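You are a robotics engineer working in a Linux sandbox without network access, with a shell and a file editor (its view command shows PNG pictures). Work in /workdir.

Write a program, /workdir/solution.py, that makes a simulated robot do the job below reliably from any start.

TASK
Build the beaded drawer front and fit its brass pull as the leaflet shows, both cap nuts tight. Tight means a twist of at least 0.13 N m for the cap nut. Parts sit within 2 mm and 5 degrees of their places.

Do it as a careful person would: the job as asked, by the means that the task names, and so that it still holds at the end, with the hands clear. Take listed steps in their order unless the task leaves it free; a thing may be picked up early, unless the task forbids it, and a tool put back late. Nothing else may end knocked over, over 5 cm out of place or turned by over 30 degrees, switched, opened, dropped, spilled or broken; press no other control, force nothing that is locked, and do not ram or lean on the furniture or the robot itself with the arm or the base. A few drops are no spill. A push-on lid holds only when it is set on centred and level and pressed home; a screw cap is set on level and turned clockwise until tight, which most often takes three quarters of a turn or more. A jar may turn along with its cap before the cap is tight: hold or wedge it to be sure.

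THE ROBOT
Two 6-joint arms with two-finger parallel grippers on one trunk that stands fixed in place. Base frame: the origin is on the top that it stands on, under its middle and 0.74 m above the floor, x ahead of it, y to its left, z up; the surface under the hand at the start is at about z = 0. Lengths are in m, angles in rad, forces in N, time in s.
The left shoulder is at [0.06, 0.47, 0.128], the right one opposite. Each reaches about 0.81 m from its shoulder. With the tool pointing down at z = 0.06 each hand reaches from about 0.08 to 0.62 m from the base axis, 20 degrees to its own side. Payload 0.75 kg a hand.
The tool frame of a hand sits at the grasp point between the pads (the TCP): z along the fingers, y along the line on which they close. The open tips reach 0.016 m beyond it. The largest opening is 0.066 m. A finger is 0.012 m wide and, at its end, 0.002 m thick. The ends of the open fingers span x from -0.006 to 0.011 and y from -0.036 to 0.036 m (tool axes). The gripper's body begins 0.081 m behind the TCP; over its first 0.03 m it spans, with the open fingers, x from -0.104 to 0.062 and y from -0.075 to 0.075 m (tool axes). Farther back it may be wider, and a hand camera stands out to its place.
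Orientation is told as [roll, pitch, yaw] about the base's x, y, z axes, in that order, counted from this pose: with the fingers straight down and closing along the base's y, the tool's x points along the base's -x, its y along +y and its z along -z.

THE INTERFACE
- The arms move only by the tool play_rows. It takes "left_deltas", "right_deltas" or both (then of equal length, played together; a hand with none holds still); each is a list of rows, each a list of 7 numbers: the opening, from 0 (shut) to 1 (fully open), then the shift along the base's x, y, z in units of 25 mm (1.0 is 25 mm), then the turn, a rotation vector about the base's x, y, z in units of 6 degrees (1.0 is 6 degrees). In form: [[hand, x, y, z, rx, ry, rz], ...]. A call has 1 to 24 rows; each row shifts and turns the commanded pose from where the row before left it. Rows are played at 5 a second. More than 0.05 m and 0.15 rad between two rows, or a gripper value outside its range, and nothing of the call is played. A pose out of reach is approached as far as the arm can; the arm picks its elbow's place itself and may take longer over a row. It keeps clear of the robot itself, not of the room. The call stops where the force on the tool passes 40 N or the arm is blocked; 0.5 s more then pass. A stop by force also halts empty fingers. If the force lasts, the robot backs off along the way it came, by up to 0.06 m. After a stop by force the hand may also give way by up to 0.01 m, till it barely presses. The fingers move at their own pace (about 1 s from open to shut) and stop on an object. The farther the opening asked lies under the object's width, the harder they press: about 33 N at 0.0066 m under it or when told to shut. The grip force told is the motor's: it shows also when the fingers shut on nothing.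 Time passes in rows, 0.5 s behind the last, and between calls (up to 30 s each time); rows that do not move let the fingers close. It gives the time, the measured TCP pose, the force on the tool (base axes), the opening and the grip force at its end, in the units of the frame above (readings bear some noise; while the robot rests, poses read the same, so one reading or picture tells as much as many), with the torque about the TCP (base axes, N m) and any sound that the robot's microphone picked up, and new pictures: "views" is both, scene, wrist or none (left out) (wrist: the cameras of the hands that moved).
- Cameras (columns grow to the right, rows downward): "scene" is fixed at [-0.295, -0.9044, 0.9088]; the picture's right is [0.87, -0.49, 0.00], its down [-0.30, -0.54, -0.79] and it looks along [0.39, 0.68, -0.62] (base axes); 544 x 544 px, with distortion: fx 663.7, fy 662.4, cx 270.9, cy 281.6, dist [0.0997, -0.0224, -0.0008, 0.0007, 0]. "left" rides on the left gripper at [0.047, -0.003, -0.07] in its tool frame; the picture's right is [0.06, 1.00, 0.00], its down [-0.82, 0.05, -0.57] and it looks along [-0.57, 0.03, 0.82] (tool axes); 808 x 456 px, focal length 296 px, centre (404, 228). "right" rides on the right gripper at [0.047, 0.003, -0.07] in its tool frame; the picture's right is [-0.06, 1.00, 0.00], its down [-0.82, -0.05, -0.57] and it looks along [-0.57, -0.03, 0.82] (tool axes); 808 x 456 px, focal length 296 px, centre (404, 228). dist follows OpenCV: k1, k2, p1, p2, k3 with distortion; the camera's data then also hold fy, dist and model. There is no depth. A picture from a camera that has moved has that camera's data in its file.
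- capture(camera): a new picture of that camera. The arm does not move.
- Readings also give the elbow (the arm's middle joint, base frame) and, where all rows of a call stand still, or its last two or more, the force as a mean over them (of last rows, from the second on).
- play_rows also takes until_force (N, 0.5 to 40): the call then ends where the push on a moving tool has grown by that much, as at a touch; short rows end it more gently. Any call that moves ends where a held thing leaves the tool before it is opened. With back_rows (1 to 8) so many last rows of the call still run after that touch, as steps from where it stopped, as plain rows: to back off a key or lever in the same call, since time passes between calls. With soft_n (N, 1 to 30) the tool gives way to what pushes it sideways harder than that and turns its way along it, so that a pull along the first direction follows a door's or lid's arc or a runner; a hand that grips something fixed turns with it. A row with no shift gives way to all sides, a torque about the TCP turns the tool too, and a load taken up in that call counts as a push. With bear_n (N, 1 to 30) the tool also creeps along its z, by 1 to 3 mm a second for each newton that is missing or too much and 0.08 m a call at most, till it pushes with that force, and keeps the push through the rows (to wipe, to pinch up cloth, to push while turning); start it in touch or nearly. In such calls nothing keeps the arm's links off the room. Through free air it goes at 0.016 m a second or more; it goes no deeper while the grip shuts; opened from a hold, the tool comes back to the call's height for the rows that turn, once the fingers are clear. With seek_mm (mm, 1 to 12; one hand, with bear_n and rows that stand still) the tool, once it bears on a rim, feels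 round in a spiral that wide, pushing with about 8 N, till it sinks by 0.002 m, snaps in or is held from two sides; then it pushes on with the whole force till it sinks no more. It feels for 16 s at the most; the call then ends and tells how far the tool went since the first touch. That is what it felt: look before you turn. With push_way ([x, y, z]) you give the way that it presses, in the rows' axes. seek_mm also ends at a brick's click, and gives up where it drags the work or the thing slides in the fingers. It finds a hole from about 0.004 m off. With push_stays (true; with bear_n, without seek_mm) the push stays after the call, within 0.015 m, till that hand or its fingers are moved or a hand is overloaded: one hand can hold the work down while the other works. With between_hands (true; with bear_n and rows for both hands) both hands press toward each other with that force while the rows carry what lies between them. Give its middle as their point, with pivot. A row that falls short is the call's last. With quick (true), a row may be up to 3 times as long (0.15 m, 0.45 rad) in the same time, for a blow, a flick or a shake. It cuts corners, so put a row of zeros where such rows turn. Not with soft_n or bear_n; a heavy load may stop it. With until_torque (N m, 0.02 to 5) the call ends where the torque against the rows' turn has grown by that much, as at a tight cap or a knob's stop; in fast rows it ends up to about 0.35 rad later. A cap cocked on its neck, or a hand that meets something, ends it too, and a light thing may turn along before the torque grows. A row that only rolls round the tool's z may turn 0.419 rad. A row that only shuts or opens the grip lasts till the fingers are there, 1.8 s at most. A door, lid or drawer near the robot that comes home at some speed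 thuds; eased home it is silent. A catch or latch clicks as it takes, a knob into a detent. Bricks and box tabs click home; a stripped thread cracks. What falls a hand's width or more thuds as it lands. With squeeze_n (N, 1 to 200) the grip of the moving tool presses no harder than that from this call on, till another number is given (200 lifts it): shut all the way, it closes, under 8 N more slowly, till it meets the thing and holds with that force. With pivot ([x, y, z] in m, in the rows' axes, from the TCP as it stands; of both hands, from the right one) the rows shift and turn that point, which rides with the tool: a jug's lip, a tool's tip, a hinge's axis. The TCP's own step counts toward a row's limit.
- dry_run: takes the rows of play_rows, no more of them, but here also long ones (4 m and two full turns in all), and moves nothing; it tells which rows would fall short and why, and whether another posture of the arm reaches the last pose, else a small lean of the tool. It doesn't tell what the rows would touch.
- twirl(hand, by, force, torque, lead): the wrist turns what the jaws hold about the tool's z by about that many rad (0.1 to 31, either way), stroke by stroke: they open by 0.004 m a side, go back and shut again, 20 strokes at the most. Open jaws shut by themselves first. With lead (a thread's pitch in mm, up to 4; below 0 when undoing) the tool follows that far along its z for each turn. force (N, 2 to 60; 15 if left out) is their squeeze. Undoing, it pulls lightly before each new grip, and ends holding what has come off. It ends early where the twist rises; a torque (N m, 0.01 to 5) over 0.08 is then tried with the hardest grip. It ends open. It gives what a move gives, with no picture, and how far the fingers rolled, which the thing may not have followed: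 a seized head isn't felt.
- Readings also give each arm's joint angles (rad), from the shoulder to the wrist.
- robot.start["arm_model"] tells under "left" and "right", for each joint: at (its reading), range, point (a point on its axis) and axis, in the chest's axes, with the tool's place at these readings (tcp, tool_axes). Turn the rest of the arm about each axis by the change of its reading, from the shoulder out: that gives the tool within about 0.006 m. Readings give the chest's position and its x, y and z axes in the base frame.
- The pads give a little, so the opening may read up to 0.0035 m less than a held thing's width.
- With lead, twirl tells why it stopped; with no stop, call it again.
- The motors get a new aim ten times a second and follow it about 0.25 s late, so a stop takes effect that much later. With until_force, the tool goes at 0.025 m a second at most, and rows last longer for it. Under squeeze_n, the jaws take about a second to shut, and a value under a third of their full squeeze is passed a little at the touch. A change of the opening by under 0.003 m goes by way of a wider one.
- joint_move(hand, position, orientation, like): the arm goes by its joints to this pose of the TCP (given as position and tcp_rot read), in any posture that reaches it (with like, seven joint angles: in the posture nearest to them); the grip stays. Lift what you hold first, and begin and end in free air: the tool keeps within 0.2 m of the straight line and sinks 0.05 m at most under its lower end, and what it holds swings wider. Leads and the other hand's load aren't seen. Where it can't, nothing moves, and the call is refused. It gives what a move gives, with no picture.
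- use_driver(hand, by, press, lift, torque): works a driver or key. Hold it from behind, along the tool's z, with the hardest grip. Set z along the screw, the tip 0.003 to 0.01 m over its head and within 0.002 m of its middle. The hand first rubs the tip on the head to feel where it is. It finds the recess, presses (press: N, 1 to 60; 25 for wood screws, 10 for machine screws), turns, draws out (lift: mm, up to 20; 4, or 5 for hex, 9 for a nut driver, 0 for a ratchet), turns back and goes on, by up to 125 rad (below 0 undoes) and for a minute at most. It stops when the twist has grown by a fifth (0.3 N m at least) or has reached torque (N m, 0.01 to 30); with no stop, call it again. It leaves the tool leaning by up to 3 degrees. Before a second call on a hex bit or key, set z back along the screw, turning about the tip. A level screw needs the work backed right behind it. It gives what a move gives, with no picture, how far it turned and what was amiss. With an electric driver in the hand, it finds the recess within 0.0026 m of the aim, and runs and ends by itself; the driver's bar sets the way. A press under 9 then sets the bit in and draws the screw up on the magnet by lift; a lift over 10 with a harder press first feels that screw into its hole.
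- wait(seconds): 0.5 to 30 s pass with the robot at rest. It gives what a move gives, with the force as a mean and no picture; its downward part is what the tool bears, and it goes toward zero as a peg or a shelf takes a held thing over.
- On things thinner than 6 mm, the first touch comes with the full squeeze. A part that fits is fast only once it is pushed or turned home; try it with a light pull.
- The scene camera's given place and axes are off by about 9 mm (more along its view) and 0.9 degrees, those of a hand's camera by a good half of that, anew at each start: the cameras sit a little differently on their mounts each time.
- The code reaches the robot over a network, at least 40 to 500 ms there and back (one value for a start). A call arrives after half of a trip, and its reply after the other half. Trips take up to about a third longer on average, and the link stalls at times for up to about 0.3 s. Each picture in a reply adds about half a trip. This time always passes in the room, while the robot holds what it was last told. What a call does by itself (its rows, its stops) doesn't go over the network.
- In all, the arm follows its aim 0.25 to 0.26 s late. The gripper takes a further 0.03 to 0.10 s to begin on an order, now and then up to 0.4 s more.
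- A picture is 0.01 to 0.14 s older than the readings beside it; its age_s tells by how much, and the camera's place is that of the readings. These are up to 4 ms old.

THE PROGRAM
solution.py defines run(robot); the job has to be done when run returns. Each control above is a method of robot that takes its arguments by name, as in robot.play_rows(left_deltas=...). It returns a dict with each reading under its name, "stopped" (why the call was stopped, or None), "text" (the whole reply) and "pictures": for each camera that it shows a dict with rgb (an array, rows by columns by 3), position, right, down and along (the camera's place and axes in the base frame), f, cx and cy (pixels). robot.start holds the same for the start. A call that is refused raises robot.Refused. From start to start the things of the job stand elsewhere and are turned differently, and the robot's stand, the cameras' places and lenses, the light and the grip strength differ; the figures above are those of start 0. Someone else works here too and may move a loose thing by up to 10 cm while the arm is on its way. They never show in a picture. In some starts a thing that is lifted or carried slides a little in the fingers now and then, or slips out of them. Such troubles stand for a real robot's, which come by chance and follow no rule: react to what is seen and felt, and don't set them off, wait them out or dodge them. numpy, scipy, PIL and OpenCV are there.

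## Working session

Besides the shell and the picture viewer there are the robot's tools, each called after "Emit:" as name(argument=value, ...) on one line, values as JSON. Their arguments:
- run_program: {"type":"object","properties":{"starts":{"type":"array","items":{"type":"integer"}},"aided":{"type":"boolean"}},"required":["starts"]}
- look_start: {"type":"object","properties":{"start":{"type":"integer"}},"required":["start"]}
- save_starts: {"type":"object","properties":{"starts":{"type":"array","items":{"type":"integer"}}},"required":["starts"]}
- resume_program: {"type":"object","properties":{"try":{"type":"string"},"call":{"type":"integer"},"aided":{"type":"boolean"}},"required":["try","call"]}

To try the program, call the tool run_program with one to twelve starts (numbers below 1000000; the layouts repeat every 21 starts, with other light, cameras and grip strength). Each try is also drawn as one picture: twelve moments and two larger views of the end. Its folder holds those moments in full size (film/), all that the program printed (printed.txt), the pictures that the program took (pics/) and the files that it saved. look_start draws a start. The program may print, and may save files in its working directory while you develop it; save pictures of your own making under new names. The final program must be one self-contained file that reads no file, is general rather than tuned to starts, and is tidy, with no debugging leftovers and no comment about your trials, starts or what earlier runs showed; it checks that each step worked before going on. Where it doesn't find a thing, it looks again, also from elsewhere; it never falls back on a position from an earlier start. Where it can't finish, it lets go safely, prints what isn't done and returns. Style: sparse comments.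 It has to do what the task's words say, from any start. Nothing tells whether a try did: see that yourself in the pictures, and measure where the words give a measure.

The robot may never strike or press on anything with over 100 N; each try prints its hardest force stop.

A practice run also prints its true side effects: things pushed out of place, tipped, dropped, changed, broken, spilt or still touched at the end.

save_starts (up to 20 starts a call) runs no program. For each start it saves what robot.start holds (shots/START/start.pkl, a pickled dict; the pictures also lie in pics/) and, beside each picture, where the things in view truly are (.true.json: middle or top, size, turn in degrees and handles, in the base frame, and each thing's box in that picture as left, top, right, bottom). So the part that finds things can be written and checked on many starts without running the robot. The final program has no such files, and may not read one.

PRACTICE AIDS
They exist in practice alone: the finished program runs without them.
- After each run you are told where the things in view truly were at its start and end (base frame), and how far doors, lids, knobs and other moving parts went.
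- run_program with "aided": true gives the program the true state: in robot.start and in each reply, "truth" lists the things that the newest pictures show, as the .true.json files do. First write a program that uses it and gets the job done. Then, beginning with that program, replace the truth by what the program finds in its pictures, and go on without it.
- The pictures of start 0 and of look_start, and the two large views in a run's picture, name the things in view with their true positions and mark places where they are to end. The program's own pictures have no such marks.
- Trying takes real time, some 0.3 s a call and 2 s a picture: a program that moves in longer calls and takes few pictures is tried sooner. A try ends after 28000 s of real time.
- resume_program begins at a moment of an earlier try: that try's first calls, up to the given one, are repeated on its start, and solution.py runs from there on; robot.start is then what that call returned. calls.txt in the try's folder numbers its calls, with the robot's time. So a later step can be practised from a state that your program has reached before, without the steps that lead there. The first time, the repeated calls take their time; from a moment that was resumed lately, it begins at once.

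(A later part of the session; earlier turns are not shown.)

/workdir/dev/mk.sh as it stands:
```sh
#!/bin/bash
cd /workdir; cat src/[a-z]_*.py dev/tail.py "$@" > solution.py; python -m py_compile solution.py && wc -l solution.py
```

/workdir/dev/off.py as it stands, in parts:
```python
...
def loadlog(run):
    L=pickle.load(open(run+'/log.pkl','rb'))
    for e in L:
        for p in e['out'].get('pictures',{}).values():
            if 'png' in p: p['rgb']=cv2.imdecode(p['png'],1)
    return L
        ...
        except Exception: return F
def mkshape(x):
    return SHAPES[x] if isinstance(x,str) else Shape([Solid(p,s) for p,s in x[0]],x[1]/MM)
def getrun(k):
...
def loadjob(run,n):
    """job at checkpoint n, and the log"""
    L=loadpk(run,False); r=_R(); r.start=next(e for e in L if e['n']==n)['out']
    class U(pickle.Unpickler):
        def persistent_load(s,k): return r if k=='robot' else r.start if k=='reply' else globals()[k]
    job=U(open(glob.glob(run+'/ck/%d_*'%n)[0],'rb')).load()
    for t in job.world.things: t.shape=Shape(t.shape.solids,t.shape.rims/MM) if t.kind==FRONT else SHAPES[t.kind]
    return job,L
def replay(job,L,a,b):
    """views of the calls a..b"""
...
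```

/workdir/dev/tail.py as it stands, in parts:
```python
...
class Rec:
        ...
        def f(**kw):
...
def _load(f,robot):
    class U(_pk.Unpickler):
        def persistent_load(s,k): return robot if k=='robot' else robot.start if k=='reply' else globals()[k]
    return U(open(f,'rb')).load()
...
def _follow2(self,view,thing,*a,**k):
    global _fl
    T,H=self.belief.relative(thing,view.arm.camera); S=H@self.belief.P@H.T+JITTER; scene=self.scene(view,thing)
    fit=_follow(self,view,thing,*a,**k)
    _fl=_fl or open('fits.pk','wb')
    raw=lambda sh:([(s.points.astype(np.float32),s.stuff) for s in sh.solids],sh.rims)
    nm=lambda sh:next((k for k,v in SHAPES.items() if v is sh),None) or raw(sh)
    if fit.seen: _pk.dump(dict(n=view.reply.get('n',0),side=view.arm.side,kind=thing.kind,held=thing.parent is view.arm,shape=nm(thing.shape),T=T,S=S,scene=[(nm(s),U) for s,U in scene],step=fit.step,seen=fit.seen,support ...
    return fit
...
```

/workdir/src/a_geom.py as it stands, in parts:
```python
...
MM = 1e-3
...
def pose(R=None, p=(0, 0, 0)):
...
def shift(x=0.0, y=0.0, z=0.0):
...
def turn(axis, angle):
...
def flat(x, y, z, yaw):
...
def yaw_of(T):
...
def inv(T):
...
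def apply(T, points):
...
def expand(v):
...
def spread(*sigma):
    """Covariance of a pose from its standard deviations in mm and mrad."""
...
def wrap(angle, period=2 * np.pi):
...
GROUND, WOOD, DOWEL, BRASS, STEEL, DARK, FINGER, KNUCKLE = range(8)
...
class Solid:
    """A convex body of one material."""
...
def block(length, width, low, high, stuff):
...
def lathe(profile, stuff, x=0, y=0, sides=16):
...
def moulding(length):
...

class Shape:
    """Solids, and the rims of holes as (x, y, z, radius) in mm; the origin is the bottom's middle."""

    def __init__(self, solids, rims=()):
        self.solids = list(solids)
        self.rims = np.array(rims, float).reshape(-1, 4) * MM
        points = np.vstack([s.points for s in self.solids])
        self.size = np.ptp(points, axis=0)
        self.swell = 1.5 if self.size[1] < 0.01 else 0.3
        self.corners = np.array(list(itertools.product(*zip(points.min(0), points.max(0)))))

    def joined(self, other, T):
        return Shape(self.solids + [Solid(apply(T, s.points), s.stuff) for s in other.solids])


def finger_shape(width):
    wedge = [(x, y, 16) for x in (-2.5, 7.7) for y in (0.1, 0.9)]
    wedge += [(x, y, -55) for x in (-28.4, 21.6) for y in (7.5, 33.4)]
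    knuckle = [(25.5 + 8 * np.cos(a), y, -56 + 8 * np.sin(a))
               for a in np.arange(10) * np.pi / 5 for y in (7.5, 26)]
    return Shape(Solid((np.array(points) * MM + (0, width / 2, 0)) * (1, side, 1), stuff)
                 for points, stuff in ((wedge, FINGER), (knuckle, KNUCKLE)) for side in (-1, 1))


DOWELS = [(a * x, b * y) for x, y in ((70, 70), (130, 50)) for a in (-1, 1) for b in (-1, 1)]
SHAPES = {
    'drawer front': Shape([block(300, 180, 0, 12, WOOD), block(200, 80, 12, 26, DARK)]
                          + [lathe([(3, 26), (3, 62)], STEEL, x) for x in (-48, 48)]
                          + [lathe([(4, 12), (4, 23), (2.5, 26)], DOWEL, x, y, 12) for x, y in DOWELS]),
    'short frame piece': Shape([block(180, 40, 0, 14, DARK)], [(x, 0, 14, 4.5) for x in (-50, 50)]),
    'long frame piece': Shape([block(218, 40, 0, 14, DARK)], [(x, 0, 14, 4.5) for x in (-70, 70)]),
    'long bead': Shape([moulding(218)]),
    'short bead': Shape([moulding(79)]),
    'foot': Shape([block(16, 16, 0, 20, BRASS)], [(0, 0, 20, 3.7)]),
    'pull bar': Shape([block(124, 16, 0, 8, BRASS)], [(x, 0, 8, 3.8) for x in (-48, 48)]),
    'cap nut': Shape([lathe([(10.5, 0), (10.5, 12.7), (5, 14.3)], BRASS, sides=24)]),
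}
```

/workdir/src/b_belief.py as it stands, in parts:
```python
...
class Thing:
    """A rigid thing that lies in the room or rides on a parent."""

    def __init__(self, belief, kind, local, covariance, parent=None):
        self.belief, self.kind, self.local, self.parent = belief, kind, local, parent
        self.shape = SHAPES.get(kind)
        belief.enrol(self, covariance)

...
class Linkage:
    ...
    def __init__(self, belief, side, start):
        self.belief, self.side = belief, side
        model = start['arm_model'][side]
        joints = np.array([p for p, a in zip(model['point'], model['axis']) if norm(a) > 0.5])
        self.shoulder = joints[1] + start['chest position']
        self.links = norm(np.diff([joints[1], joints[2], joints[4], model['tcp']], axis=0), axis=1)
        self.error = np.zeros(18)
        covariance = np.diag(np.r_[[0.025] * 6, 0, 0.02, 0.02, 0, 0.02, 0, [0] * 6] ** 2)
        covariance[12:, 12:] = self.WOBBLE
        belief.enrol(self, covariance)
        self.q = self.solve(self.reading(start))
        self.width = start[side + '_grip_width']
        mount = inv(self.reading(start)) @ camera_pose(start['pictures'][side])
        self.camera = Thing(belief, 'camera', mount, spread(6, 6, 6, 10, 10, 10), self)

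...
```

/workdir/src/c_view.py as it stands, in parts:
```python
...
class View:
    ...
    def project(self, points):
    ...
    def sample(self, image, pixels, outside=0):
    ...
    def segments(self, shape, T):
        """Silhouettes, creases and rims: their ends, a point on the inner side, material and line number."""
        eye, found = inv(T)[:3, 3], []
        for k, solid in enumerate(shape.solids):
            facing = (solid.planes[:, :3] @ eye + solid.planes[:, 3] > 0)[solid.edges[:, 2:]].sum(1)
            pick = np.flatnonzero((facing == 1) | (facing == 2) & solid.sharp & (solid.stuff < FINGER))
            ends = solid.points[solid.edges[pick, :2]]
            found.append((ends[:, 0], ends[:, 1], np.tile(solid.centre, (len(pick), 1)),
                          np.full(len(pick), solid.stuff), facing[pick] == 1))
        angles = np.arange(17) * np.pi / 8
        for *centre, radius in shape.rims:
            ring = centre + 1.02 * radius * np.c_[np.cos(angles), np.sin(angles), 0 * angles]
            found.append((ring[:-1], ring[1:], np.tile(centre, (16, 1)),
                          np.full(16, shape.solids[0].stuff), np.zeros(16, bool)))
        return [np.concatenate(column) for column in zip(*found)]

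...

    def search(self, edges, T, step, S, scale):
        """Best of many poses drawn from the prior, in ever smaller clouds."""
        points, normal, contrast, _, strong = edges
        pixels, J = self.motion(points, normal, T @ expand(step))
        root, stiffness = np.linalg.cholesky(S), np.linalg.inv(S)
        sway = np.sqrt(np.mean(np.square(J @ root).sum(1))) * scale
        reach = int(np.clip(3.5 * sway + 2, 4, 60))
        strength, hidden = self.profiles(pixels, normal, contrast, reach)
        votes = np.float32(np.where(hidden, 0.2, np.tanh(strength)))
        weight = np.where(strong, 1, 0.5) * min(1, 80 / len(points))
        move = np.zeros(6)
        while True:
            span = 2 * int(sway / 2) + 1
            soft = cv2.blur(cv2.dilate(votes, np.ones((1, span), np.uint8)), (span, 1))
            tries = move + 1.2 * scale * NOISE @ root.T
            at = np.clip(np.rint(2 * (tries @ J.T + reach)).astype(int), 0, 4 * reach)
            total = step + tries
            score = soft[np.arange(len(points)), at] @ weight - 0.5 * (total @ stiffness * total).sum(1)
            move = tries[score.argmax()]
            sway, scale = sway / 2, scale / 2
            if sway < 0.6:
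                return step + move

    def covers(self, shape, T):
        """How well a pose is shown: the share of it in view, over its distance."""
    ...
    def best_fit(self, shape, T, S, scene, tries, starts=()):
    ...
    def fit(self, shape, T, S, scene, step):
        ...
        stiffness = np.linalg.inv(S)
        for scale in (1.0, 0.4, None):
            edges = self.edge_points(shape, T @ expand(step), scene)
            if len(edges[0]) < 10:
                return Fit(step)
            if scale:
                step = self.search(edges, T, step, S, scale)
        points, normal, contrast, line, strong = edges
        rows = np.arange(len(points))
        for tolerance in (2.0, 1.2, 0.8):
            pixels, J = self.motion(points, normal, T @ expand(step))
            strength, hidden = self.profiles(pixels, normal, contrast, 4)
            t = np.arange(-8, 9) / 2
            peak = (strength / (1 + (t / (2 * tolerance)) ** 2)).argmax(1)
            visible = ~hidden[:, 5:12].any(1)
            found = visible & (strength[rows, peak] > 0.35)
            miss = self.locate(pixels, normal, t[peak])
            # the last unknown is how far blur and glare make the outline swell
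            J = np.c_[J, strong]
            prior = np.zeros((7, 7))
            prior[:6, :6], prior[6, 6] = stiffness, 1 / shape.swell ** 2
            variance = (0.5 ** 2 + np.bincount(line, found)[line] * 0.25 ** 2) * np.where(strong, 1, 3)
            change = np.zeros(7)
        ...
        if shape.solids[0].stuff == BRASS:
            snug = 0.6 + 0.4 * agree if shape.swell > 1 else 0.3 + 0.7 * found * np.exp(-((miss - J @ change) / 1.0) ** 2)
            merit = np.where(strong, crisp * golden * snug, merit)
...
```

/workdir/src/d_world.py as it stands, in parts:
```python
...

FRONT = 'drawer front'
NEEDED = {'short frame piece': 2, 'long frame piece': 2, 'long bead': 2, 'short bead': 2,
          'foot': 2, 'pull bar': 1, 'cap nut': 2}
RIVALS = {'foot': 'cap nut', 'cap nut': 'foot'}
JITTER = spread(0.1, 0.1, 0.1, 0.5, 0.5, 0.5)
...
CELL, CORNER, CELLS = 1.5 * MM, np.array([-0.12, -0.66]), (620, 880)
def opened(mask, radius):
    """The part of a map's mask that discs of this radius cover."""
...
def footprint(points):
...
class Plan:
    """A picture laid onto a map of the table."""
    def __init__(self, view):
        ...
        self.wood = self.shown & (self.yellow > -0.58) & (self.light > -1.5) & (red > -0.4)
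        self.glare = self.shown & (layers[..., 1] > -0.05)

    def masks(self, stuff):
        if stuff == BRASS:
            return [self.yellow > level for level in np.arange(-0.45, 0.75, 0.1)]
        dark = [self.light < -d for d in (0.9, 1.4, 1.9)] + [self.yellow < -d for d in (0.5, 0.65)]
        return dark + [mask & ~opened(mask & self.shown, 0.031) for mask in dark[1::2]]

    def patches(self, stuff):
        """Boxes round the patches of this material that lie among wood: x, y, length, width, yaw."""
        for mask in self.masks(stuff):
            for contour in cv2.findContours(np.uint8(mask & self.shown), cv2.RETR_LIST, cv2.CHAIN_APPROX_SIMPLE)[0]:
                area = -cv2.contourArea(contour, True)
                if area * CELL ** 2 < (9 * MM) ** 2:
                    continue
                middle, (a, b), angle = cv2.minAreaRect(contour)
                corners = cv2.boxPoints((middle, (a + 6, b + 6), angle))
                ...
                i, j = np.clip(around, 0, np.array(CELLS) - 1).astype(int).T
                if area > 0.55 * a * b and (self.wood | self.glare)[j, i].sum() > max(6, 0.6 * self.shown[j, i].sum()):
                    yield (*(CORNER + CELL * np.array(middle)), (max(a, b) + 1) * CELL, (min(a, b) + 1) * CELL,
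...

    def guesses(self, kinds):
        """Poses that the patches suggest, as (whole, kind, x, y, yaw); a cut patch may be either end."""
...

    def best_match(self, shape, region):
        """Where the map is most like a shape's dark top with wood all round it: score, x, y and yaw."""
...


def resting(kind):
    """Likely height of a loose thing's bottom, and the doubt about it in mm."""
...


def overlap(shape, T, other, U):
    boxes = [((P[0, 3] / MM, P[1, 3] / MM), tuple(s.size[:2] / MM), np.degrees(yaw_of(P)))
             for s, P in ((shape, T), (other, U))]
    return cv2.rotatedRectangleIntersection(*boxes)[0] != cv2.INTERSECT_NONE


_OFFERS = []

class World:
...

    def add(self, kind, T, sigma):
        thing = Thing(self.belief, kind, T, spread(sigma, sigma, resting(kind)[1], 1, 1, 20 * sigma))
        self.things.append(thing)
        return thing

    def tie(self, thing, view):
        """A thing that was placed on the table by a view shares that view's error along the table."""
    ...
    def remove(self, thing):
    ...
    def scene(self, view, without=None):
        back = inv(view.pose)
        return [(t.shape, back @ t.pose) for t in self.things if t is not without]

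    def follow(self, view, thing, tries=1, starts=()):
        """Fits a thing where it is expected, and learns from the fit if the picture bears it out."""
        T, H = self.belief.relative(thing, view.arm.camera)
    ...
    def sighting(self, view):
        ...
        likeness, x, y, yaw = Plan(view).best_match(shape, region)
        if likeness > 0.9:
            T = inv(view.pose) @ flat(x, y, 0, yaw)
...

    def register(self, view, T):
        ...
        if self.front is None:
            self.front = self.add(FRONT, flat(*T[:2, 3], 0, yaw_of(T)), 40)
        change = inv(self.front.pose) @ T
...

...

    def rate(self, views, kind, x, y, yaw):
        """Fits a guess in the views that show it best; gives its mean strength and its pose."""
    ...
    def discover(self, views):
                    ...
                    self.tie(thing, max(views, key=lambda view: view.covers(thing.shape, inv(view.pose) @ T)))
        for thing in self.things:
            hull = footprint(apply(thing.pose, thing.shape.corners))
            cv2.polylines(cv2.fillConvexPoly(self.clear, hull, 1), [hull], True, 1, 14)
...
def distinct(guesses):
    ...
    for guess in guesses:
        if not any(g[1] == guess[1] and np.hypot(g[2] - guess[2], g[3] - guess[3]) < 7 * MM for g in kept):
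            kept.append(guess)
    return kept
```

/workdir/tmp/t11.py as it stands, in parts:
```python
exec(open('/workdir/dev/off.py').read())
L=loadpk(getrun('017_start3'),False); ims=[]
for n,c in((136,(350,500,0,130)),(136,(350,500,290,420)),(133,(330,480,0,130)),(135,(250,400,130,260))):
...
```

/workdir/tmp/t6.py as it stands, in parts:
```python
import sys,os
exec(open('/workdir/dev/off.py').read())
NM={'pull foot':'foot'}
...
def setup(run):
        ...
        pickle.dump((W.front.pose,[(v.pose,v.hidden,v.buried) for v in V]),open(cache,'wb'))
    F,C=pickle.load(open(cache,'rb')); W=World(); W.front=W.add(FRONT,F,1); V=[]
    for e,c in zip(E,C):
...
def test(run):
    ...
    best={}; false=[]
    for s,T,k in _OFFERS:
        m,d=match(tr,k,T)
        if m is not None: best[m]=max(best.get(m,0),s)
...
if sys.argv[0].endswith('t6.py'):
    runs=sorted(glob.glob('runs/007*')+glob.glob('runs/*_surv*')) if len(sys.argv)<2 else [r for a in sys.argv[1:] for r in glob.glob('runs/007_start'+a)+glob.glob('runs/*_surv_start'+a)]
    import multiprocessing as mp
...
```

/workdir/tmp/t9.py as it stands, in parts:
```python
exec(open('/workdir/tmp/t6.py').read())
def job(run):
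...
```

View /workdir/tmp/a.png

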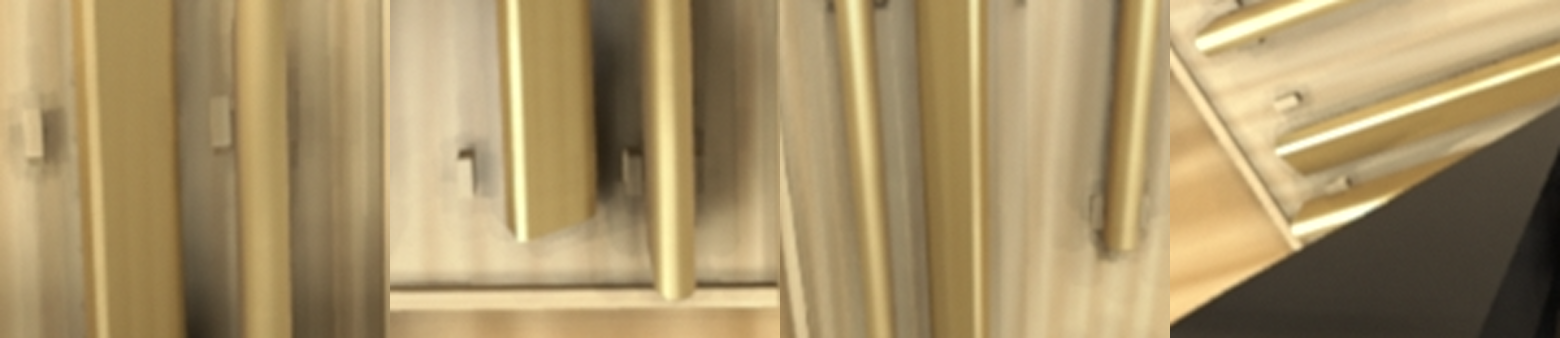

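```bash
cd /workdir; export OMP_NUM_THREADS=1; cp -r src src_v017; python - <<'E'
s=open('src/a_geom.py').read()
a=s.index("class Shape:"); b=s.index("def finger_shape")
s=s[:a]+'''class Shape:
    """Solids, and rings round the mouths of holes; the origin is the bottom's middle.

    turns: in how many ways it looks the same from above; depth: how far under its top it is gripped.
    """

    def __init__(self, kind, solids, rings=(), turns=2, depth=0.0):
        self.kind, self.solids, self.rings, self.depth = kind, list(solids), list(rings), depth * MM
        self.turns = turn(2, np.arange(turns) * 2 * np.pi / turns)
        points = np.vstack([s.points for s in self.solids])
        self.size = np.ptp(points, axis=0)
        self.corners = np.array(list(itertools.product(*zip(points.min(0), points.max(0)))))
        self.upright = None

    def moved(self, T):
        return [Solid(apply(T, s.points), s.stuff) for s in self.solids], [apply(T, r) for r in self.rings]

    def joined(self, other, T):
        return Shape(self.kind, self.solids + other.moved(T)[0])

    def rolled(self, axis, degrees):
        """The pose in which it rests on the origin when it is turned over by so much."""
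        T = turn(axis, np.radians(degrees)) @ shift(z=-self.size[2] / 2)
        return shift(z=-min(apply(T, s.points)[:, 2].min() for s in self.solids)) @ T

    def toppled(self, axis, degrees, turns, depth):
        shape = Shape(self.kind, *self.moved(self.rolled(axis, degrees)), turns, depth)
        shape.upright, shape.axis = self.rolled(axis, degrees), axis
        return shape


def holes(places, heights, radius):
    angles = np.arange(17) * np.pi / 8
    circle = 1.02 * radius * np.c_[np.cos(angles), np.sin(angles), 0 * angles]
    return [(circle + (x, 0, z)) * MM for x in places for z in heights]


'''+s[b:]
s=s.replace('''    return Shape(Solid((np.array(points) * MM + (0, width / 2, 0)) * (1, side, 1), stuff)
                 for points, stuff in ((wedge, FINGER), (knuckle, KNUCKLE)) for side in (-1, 1))''','''    return Shape('fingers', (Solid((np.array(points) * MM + (0, width / 2, 0)) * (1, side, 1), stuff)
                             for points, stuff in ((wedge, FINGER), (knuckle, KNUCKLE)) for side in (-1, 1)))''')
a=s.index("SHAPES = {")
s=s[:a]+'''FRONT, FOOT, BAR, NUT = 'drawer front', 'foot', 'pull bar', 'cap nut'
SHAPES = {shape.kind: shape for shape in (
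    Shape(FRONT, [block(300, 180, 0, 12, WOOD), block(200, 80, 12, 26, DARK)]
          + [lathe([(3, 26), (3, 62)], STEEL, x) for x in (-48, 48)]
          + [lathe([(4, 12), (4, 23), (2.5, 26)], DOWEL, x, y, 12) for x, y in DOWELS]),
    Shape('short frame piece', [block(180, 40, 0, 14, DARK)], holes((-50, 50), [14], 4.5), 2, 9.5),
    Shape('long frame piece', [block(218, 40, 0, 14, DARK)], holes((-70, 70), [14], 4.5), 2, 9.5),
    Shape('long bead', [moulding(218)], (), 2, 9.5),
    Shape('short bead', [moulding(79)], (), 2, 9.5),
    Shape(FOOT, [block(16, 16, 0, 20, BRASS)], holes([0], (0, 20), 3.7), 4, 12),
    Shape(BAR, [block(124, 16, 0, 8, BRASS)], holes((-48, 48), (0, 8), 3.8), 2, 6.5),
    Shape(NUT, [lathe([(10.5, 0), (10.5, 12.7), (5, 14.3)], BRASS, sides=24)], holes([0], [0], 3.4), 12, 9.5))}
TOPPLED = [SHAPES['long bead'].toppled(0, 90, 1, 8), SHAPES['short bead'].toppled(0, 90, 1, 8),
           SHAPES[FOOT].toppled(1, 90, 2, 10), SHAPES[BAR].toppled(0, 90, 2, 8),
           SHAPES[NUT].toppled(1, 90, 1, 13), SHAPES[NUT].toppled(1, 180, 12, 8)]
'''
open('src/a_geom.py','w').write(s)

s=open('src/b_belief.py').read()
s=s.replace('''    def __init__(self, belief, kind, local, covariance, parent=None):
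        self.belief, self.kind, self.local, self.parent = belief, kind, local, parent
        self.shape = SHAPES.get(kind)
''','''    def __init__(self, belief, shape, local, covariance, parent=None):
        self.belief, self.shape, self.local, self.parent = belief, shape, local, parent
        self.kind = shape and shape.kind
''')
s=s.replace("Thing(belief, 'camera', mount","Thing(belief, None, mount")
open('src/b_belief.py','w').write(s)

s=open('src/c_view.py').read()
s=s.replace('''        angles = np.arange(17) * np.pi / 8
        for *centre, radius in shape.rims:
            ring = centre + 1.02 * radius * np.c_[np.cos(angles), np.sin(angles), 0 * angles]
            found.append((ring[:-1], ring[1:], np.tile(centre, (16, 1)),''','''        for ring in shape.rings:
            found.append((ring[:-1], ring[1:], np.tile(ring[1:].mean(0), (16, 1)),''')
s=s.replace("prior[:6, :6], prior[6, 6] = stiffness, 1 / shape.swell ** 2","prior[:6, :6], prior[6, 6] = stiffness, 1 / (1.5 if rounded else 0.3) ** 2")
s=s.replace("if shape.swell > 1 else","if rounded else")
s=s.replace('''        rows = np.arange(len(points))
        for tol''','''        rows, rounded = np.arange(len(points)), 'bead' in shape.kind
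        for tol''')
s=s.replace('''    def search(self, edges''','''    def roundness(self, shape, T):
        """How much more the shading of a toppled bead varies near its top than near its base."""
        across = np.array([-8.6, -7.8, -7, -4, -2, 2, 4, 7, 7.8, 8.6]) * MM
        grid = np.array([[(x, -y, shape.size[2]) for y in across] for x in np.linspace(-0.47, 0.47, 60) * shape.size[0]])
        pixels = self.project(apply(T, grid))
        light = self.sample(self.light, pixels)[~self.sample(self.hidden, pixels, 1).any(1)]
        base, top = light[:, :3] - light[:, 3:4], light[:, 7:] - light[:, 6:7]
        return np.tanh(4 * abs(top)).sum() - np.tanh(4 * abs(base)).sum()

    def search(self, edges''')
open('src/c_view.py','w').write(s)

s=open('src/d_world.py').read()
s=s.replace("FRONT = 'drawer front'\n","")
s=s.replace("""          'foot': 2, 'pull bar': 1, 'cap nut': 2}
RIVALS = {'foot': 'cap nut', 'cap nut': 'foot'}""","""          FOOT: 2, BAR: 1, NUT: 2}
RIVALS = {FOOT: NUT, NUT: FOOT}""")
s=s.replace('''        self.glare = self.shown & (layers[..., 1] > -0.05)
''','''        self.glare = self.shown & (layers[..., 1] > -0.05)
        self.eye, self.ground = view.pose[:3, 3], self.wood | self.glare

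    def onto(self, points, height):
        """Where the lines of sight through these points meet a level."""
        return self.eye + (points - self.eye) * (self.eye[2] - height) / (self.eye[2] - points[..., 2:])

    def admit(self, front):
        """Lets things lie on the drawer front, whose own brass is not theirs."""
        ground, own = np.uint8(self.ground), np.zeros(CELLS[::-1], np.uint8)
        for solid in front.shape.solids:
            hull = footprint(self.onto(apply(front.pose, solid.points), 0.012))
            cv2.fillConvexPoly(own if solid.stuff == BRASS else ground, hull, 1)
        self.ground = ground > 0
        self.yellow[cv2.dilate(own, np.ones((3, 3))) > 0] = -1
''')
s=s.replace("(self.wood | self.glare)[j, i].sum()","self.ground[j, i].sum()")
a=s.index("    def guesses(self"); b=s.index("    def best_match(")
s=s[:a]+'''    def guesses(self, shapes, level):
        """Poses that the patches suggest, as (whole, shape, x, y, yaw); a cut patch may be either end."""
        patches = {}
        for shape in shapes:
            stuff, (length, width, height) = shape.solids[0].stuff, shape.size
            if stuff not in patches:
                patches[stuff] = list(self.patches(stuff))
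            small = length < 0.03
            length, width = max(length, width), min(length, width)
            yaws = [0] if shape.upright is None else np.arange(0, 2 * np.pi / len(shape.turns), np.pi / (1 + small))
            for x, y, a, b, yaw in patches[stuff]:
                middle = np.array([x, y, 0.012])
                middle = self.onto(middle, level(shape, *self.onto(middle, 0.03)[:2])[0] + height / 2)
                a, b = np.array([a, b]) * (self.eye[2] - middle[2]) / (self.eye[2] - 0.012)
                if 0.7 * width - 2 * MM < b < 1.15 * width + height and a < 1.08 * length + height:
                    whole = a > 0.88 * length - 3 * MM
                    ends = [0] if whole else [length - a, a - length] if a > max(0.45 * length, 0.045) else []
                    for end, more in itertools.product(ends, yaws):
                        yield whole, shape, *(middle[:2] + end / 2 * np.array([np.cos(yaw), np.sin(yaw)])), yaw + more

'''+s[b:]
a=s.index("def resting(kind):"); b=s.index("_OFFERS = []")
s=s[:a]+'''def overlap(shape, T, other, U):
    """The share of the first shape's footprint that the second covers."""
    boxes = [cv2.convexHull(np.float32(apply(P, s.corners)[:, :2] / MM)) for s, P in ((shape, T), (other, U))]
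    return cv2.intersectConvexConvex(*boxes)[0] / cv2.contourArea(boxes[0])


'''+s[b:]
s=s.replace('''    def add(self, kind, T, sigma):
        thing = Thing(self.belief, kind, T, spread(sigma, sigma, resting(kind)[1], 1, 1, 20 * sigma))
''','''    def add(self, shape, T, covariance):
        thing = Thing(self.belief, shape, T, covariance)
''')
s=s.replace("self.add(FRONT, flat(*T[:2, 3], 0, yaw_of(T)), 40)","self.add(SHAPES[FRONT], flat(*T[:2, 3], 0, yaw_of(T)), spread(40, 40, 0.2, 1, 1, 800))")
s=s.replace("        if likeness > 0.9:","        if likeness > (0.4 if self.front else 0.9):")
s=s.replace('''        back = inv(view.pose)
        return [(t.shape, back @ t.pose) for t in self.things if t is not without]
''','''        back = inv(view.pose)
        hands = [t.parent for t in self.things if isinstance(t.parent, Linkage) and t.parent is not view.arm]
        return ([(t.shape, back @ t.pose) for t in self.things if t is not without]
                + [(finger_shape(hand.width), back @ hand.pose) for hand in hands])
''')
a=s.index("    def rate(self"); b=s.index("        for thing in self.things:\n            hull")
s=s[:a]+'''    def level(self, shape, x, y):
        """Likely height of a loose thing's bottom there, and the doubt about it in mm."""
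        if np.all(abs(apply(inv(self.front.pose), (x, y, 0))[:2]) < self.front.shape.size[:2] / 2):
            return 0.027, 5
        return 0.011 if shape is SHAPES[BAR] else 0.004, 3

    def rate(self, views, shape, x, y, yaw, fallen):
        """Fits a guess in the views that show it best; gives its mean strength, its pose and their covariance."""
        z, doubt = self.level(shape, x, y)
        T, small = flat(x, y, z, yaw), shape.size[0] < 0.03
        tilt = np.minimum(250, 6 / shape.size[1::-1]) if fallen else (1, 1)
        P = spread(3 + 2 * fallen, 3 + 2 * fallen, doubt + 2 * fallen, *tilt, 400 if small else 30 + 40 * fallen)
        noise, fits = spread(2, 2, 2, 4, 4, 4), []
        cover = [view.covers(shape, inv(view.pose) @ T) for view in views]
        for k in np.argsort(cover)[::-1][:4]:
            if cover[k] < 0.4 * max(cover) or not cover[k]:
                break
            tries = 1 + fallen if any(f.good for f in fits) else 5 if fallen or shape.kind == FOOT else 2
            fit = views[k].best_fit(shape, inv(views[k].pose) @ T, P + noise, self.scene(views[k]), tries)
            if fit.good:
                gain = P @ np.linalg.inv(P + noise)
                after = np.linalg.inv(np.linalg.inv(P + noise) + fit.information)
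                T, P = T @ expand(gain @ fit.step), P - gain @ (P + noise - after) @ gain.T
            if fit.seen > 10:
                fits.append(fit)
                if not any(f.good for f in fits) and len(fits) > 1:
                    break
        if not any(f.good for f in fits):
            return 0.0, T, P
        strength = [f.strength * (0.5 + 0.5 * f.support if fallen else 1) for f in fits]
        return np.average(strength, weights=[f.seen for f in fits]), T, 2 * P + spread(3, 3, 2, 1, 1, 50)

    def loose(self, kind):
        return [thing for thing in self.things if thing.kind == kind]

    def missing(self):
        return [kind for kind, count in self.needed.items() if len(self.loose(kind)) < count]

    def occupied(self, shape, T, fallen):
        return any(overlap(shape, T, t.shape, t.pose) > (0.4 if fallen else 0) for t in self.things
                   if t.parent is None and not (fallen and t is self.front))

    def discover(self, views, fallen=None, hunches=()):
        """Adds the missing parts that these views show, and maps the bare wood.

        Parts of the kind that has fallen may lie any way up and on other things; hunches are poses to try last.
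        """
        shapes = [SHAPES[kind] for kind in self.missing()] + [shape for shape in TOPPLED if shape.kind == fallen]
        guesses = []
        for view in views:
            plan = Plan(view)
            if fallen:
                plan.admit(self.front)
            guesses += plan.guesses(shapes, self.level)
            self.clear |= opened(plan.wood, 0.012) & plan.wood
        guesses += [(None, shape, *T[:2, 3], yaw_of(T)) for T in hunches for shape in shapes if shape.kind == fallen]
        for tier in (True, False, None):
            offers = [(*self.rate(views, shape, x, y, yaw, shape.kind == fallen), shape)
                      for _, shape, x, y, yaw in distinct(g for g in guesses if g[0] == tier)
                      if shape.kind in self.missing() and np.hypot(x, abs(y) - 0.47) < 0.74 and x < 0.7
                      and not self.occupied(shape, flat(x, y, 0, yaw), shape.kind == fallen)]
            _OFFERS.extend(offers)
            for strength, T, P, shape in sorted(offers, key=lambda o: (0.45 - o[0]) * max(o[3].size[0], 0.025)):
                kind = shape.kind
                enough = strength > (0.6 if 'bead' in kind else 0.52) - 0.05 * (kind == fallen)
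                if enough and kind in self.missing() and not self.occupied(shape, T, kind == fallen):
                    thing = self.add(shape, T, P)
                    thing.strength = strength
                    self.tie(thing, max(views, key=lambda view: view.covers(shape, inv(view.pose) @ T)))
'''+s[b:]
s=s.replace('''        if not any(g[1] == guess[1] and np.hypot(g[2] - guess[2], g[3] - guess[3]) < 7 * MM for g in kept):
            kept.append(guess)''','''        _, shape, x, y, yaw = guess
        period = 2 * np.pi / len(shape.turns)
        if not any(g[1] is shape and np.hypot(g[2] - x, g[3] - y) < 7 * MM and abs(wrap(g[4] - yaw, period)) < 0.8
                   for g in kept):
            kept.append(guess)''')
open('src/d_world.py','w').write(s)

# dev tools follow the new Shape
s=open('dev/tail.py').read()
s=s.replace('''    raw=lambda sh:([(s.points.astype(np.float32),s.stuff) for s in sh.solids],sh.rims)
    nm=lambda sh:next((k for k,v in SHAPES.items() if v is sh),None) or raw(sh)''','''    raw=lambda sh:([(s.points.astype(np.float32),s.stuff) for s in sh.solids],sh.kind)
    nm=lambda sh:next((k for k,v in _ALL().items() if v is sh),None) or raw(sh)''')
s=s.replace("_KL=(","_ALL=lambda:{**SHAPES,**{'T%d'%k:v for k,v in enumerate(TOPPLED)}}\n_KL=(")
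s=s.replace('''        if isinstance(o,dict) and 'pictures' in o: return 'reply\'''','''        if isinstance(o,dict) and 'pictures' in o: return 'reply'
        if isinstance(o,View): return 'none'
        if isinstance(o,Shape): return next(('S:'+k for k,v in _ALL().items() if v is o),None)''')
s=s.replace("robot.start if k=='reply' else globals()[k]","robot.start if k=='reply' else None if k=='none' else _ALL()[k[2:]] if k[:2]=='S:' else globals()[k]")
s=s.replace("t.shape=Shape(t.shape.solids,t.shape.rims/MM) if t.kind==FRONT else SHAPES[t.kind]","t.shape=Shape(FRONT,t.shape.solids) if t.kind==FRONT else t.shape if hasattr(t.shape,'rings') else SHAPES[t.kind]\n        job.doubts=[]; job.fallen=getattr(job,'fallen',set()); job.last_seen={k:v for k,v in job.last_seen.items() if v.shape==(4,4)}")
open('dev/tail.py','w').write(s)
s=open('dev/off.py').read()
s=s.replace("return SHAPES[x] if isinstance(x,str) else Shape([Solid(p,s) for p,s in x[0]],x[1]/MM)","return _ALL()[x] if isinstance(x,str) else Shape(FRONT,[Solid(p,s) for p,s in x[0]])")
s=s.replace("def mkshape","_ALL=lambda:{**SHAPES,**{'T%d'%k:v for k,v in enumerate(TOPPLED)}}\ndef mkshape")
s=s.replace("r.start if k=='reply' else globals()[k]","r.start if k=='reply' else None if k=='none' else _ALL()[k[2:]] if k[:2]=='S:' else globals()[k]")
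s=s.replace("t.shape=Shape(t.shape.solids,t.shape.rims/MM) if t.kind==FRONT else SHAPES[t.kind]","t.shape=Shape(FRONT,t.shape.solids) if t.kind==FRONT else t.shape if hasattr(t.shape,'rings') else SHAPES[t.kind]")
open('dev/off.py','w').write(s)
s=open('tmp/t6.py').read()
s=s.replace("W.add(FRONT,F,1)","W.add(SHAPES[FRONT],F,spread(1,1,1,1,1,1))").replace("for s,T,k in _OFFERS:\n","for s,T,_,k in _OFFERS:\n        k=k.kind\n")
s=s.replace("runs=sorted(glob.glob('runs/007*')+glob.glob('runs/*_surv*')) if len(sys.argv)<2 else [r for a in sys.argv[1:] for r in glob.glob('runs/007_start'+a)+glob.glob('runs/*_surv_start'+a)]","runs=[r for a in sys.argv[1:] for r in sorted(glob.glob('runs/'+a))]")
open('tmp/t6.py','w').write(s)
E
cat > tmp/t10.py <<'E'
exec(open('/workdir/dev/off.py').read())
job,L=loadjob(getrun('017_start3'),130); W=job.world
for t in W.loose('long bead'): W.remove(t)
V=list(replay(job,L,131,136)); t=time.time(); W.discover(V,'long bead'); print(time.time()-t)
for s,T,P,sh in sorted(_OFFERS,key=lambda o:-o[0])[:10]: print('%.2f'%s,sh.kind,sh.upright is not None,T[:3,3]*1e3,Rotation.from_matrix(T[:3,:3]).as_euler('xyz',True),np.sqrt(np.diag(P))*1e3,[round(float(v.roundness(sh,inv(v.pose)@T))) for v in V] if sh.upright is not None else '')
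E
python tmp/t10.py; python tmp/t6.py '017*'
```

```text
10.789327621459961
0.89 long bead True [ 434.5 -208.8    7. ] [25.5  0.8 88.5] [ 3.6  3.5  2.8 57.4 13.  50.7] [-54, 16, -126, 115]
0.89 long bead True [ 433.5 -208.9    6.6] [-28.7  -0.9 -91.5] [ 3.6  3.5  2.8 60.6 12.8 50.8] [38, 2, 108, -71]
0.84 long bead False [ 444.7 -207.7    0.2] [-30.8   0.9  88.2] [ 3.7  3.6  3.3 42.6 16.2 50.6] 
0.83 long bead False [ 445.1 -208.2    2.4] [-37.6   1.   88.5] [ 3.6  3.7  2.9 66.9 13.  50.9] 
0.83 long bead False [ 465.9 -193.3    5.3] [-8.4 -0.4 88.4] [ 5.2  4.   6.5 35.6 36.1 50.4] 
0.74 long bead False [ 464.3 -258.9    4.4] [-8.2 -0.4 88.5] [ 4.7  3.6  6.9 42.7 36.1 50.3] 
0.74 long bead True [ 459.  -192.1    7.1] [-5.4  0.6 88.2] [  4.5   3.6   5.6 120.4  31.4  50.3] [11, -4, 35, 24]
0.73 long bead True [ 458.9 -192.     7.2] [  8.9  -0.4 -91.7] [  4.5   3.6   5.6 118.4  32.8  50.4] [-18, 22, -34, 25]
0.58 long bead True [ 457.3 -254.8    6.5] [  7.5   0.4 -91.6] [  4.5   3.8   5.7 285.   29.8  50.5] [-26, 18, -16, -3]
0.58 long bead True [ 457.5 -257.2    6.4] [-8.9 -0.2 88.4] [  4.4   3.9   6.2 297.8  34.5  50.3] [27, -15, 17, 9]
11 14s n311 err7 low ft0.73 bar0.78 nut0.82 | false SB0.85(429,-230) SB0.70(470,-369)  
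2 15s n318 err12 low ft0.65 SB0.74 LB0.75 | false SB0.73(433,-90) SF0.73(384,471)  
6 13s n278 err8 low nut0.63 ft0.76 bar0.77 | false SF0.70(469,215) bar0.59(304,105)  
3 19s n418 err17 low ft0.69 bar0.71 nut0.76 | false SB0.85(463,-148) SB0.82(422,-146) | WRONG SB(463,-148)0.85 | MISS LB(462,-216)0.00 SB(383,-154)0.78
7 14s n324 err13 low ft0.74 bar0.76 nut0.81 | false nut0.83(253,-300) nut0.83(252,-300) | WRONG nut(253,-300)0.83 
9 15s n323 err6 low ft0.76 bar0.79 nut0.81 | false SB0.87(425,-88) SB0.86(426,-89)  
```

```bash
cd /workdir; ls; wc -l src/*.py src_v017/*.py dev/*.py; cat dev/mk.sh
```

```text
__pycache__
dev
pics
runs
shots
solution.py
src
src_v017
start0
tmp
   206 src/a_geom.py
   180 src/b_belief.py
   246 src/c_view.py
   320 src/d_world.py
   131 src/e_arm.py
   167 src/f_plan.py
   443 src/g_job.py
   182 src_v017/a_geom.py
   180 src_v017/b_belief.py
   239 src_v017/c_view.py
   284 src_v017/d_world.py
   131 src_v017/e_arm.py
   167 src_v017/f_plan.py
   443 src_v017/g_job.py
    16 dev/an1.py
    53 dev/an2.py
    34 dev/an3.py
    19 dev/an4.py
    30 dev/an5.py
    13 dev/an6.py
    48 dev/an7.py
    16 dev/cal0.py
     5 dev/calls.py
    26 dev/kin.py
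    80 dev/off.py
    24 dev/p7.py
     8 dev/p8.py
    31 dev/probe_base.py
     5 dev/r1.py
    12 dev/r2.py
    27 dev/r3.py
    14 dev/show.py
    19 dev/sm.py
    70 dev/tail.py
    61 dev/vis0.py
  3930 total
#!/bin/bash
cd /workdir; cat src/[a-z]_*.py dev/tail.py "$@" > solution.py; python -m py_compile solution.py && wc -l solution.py
```

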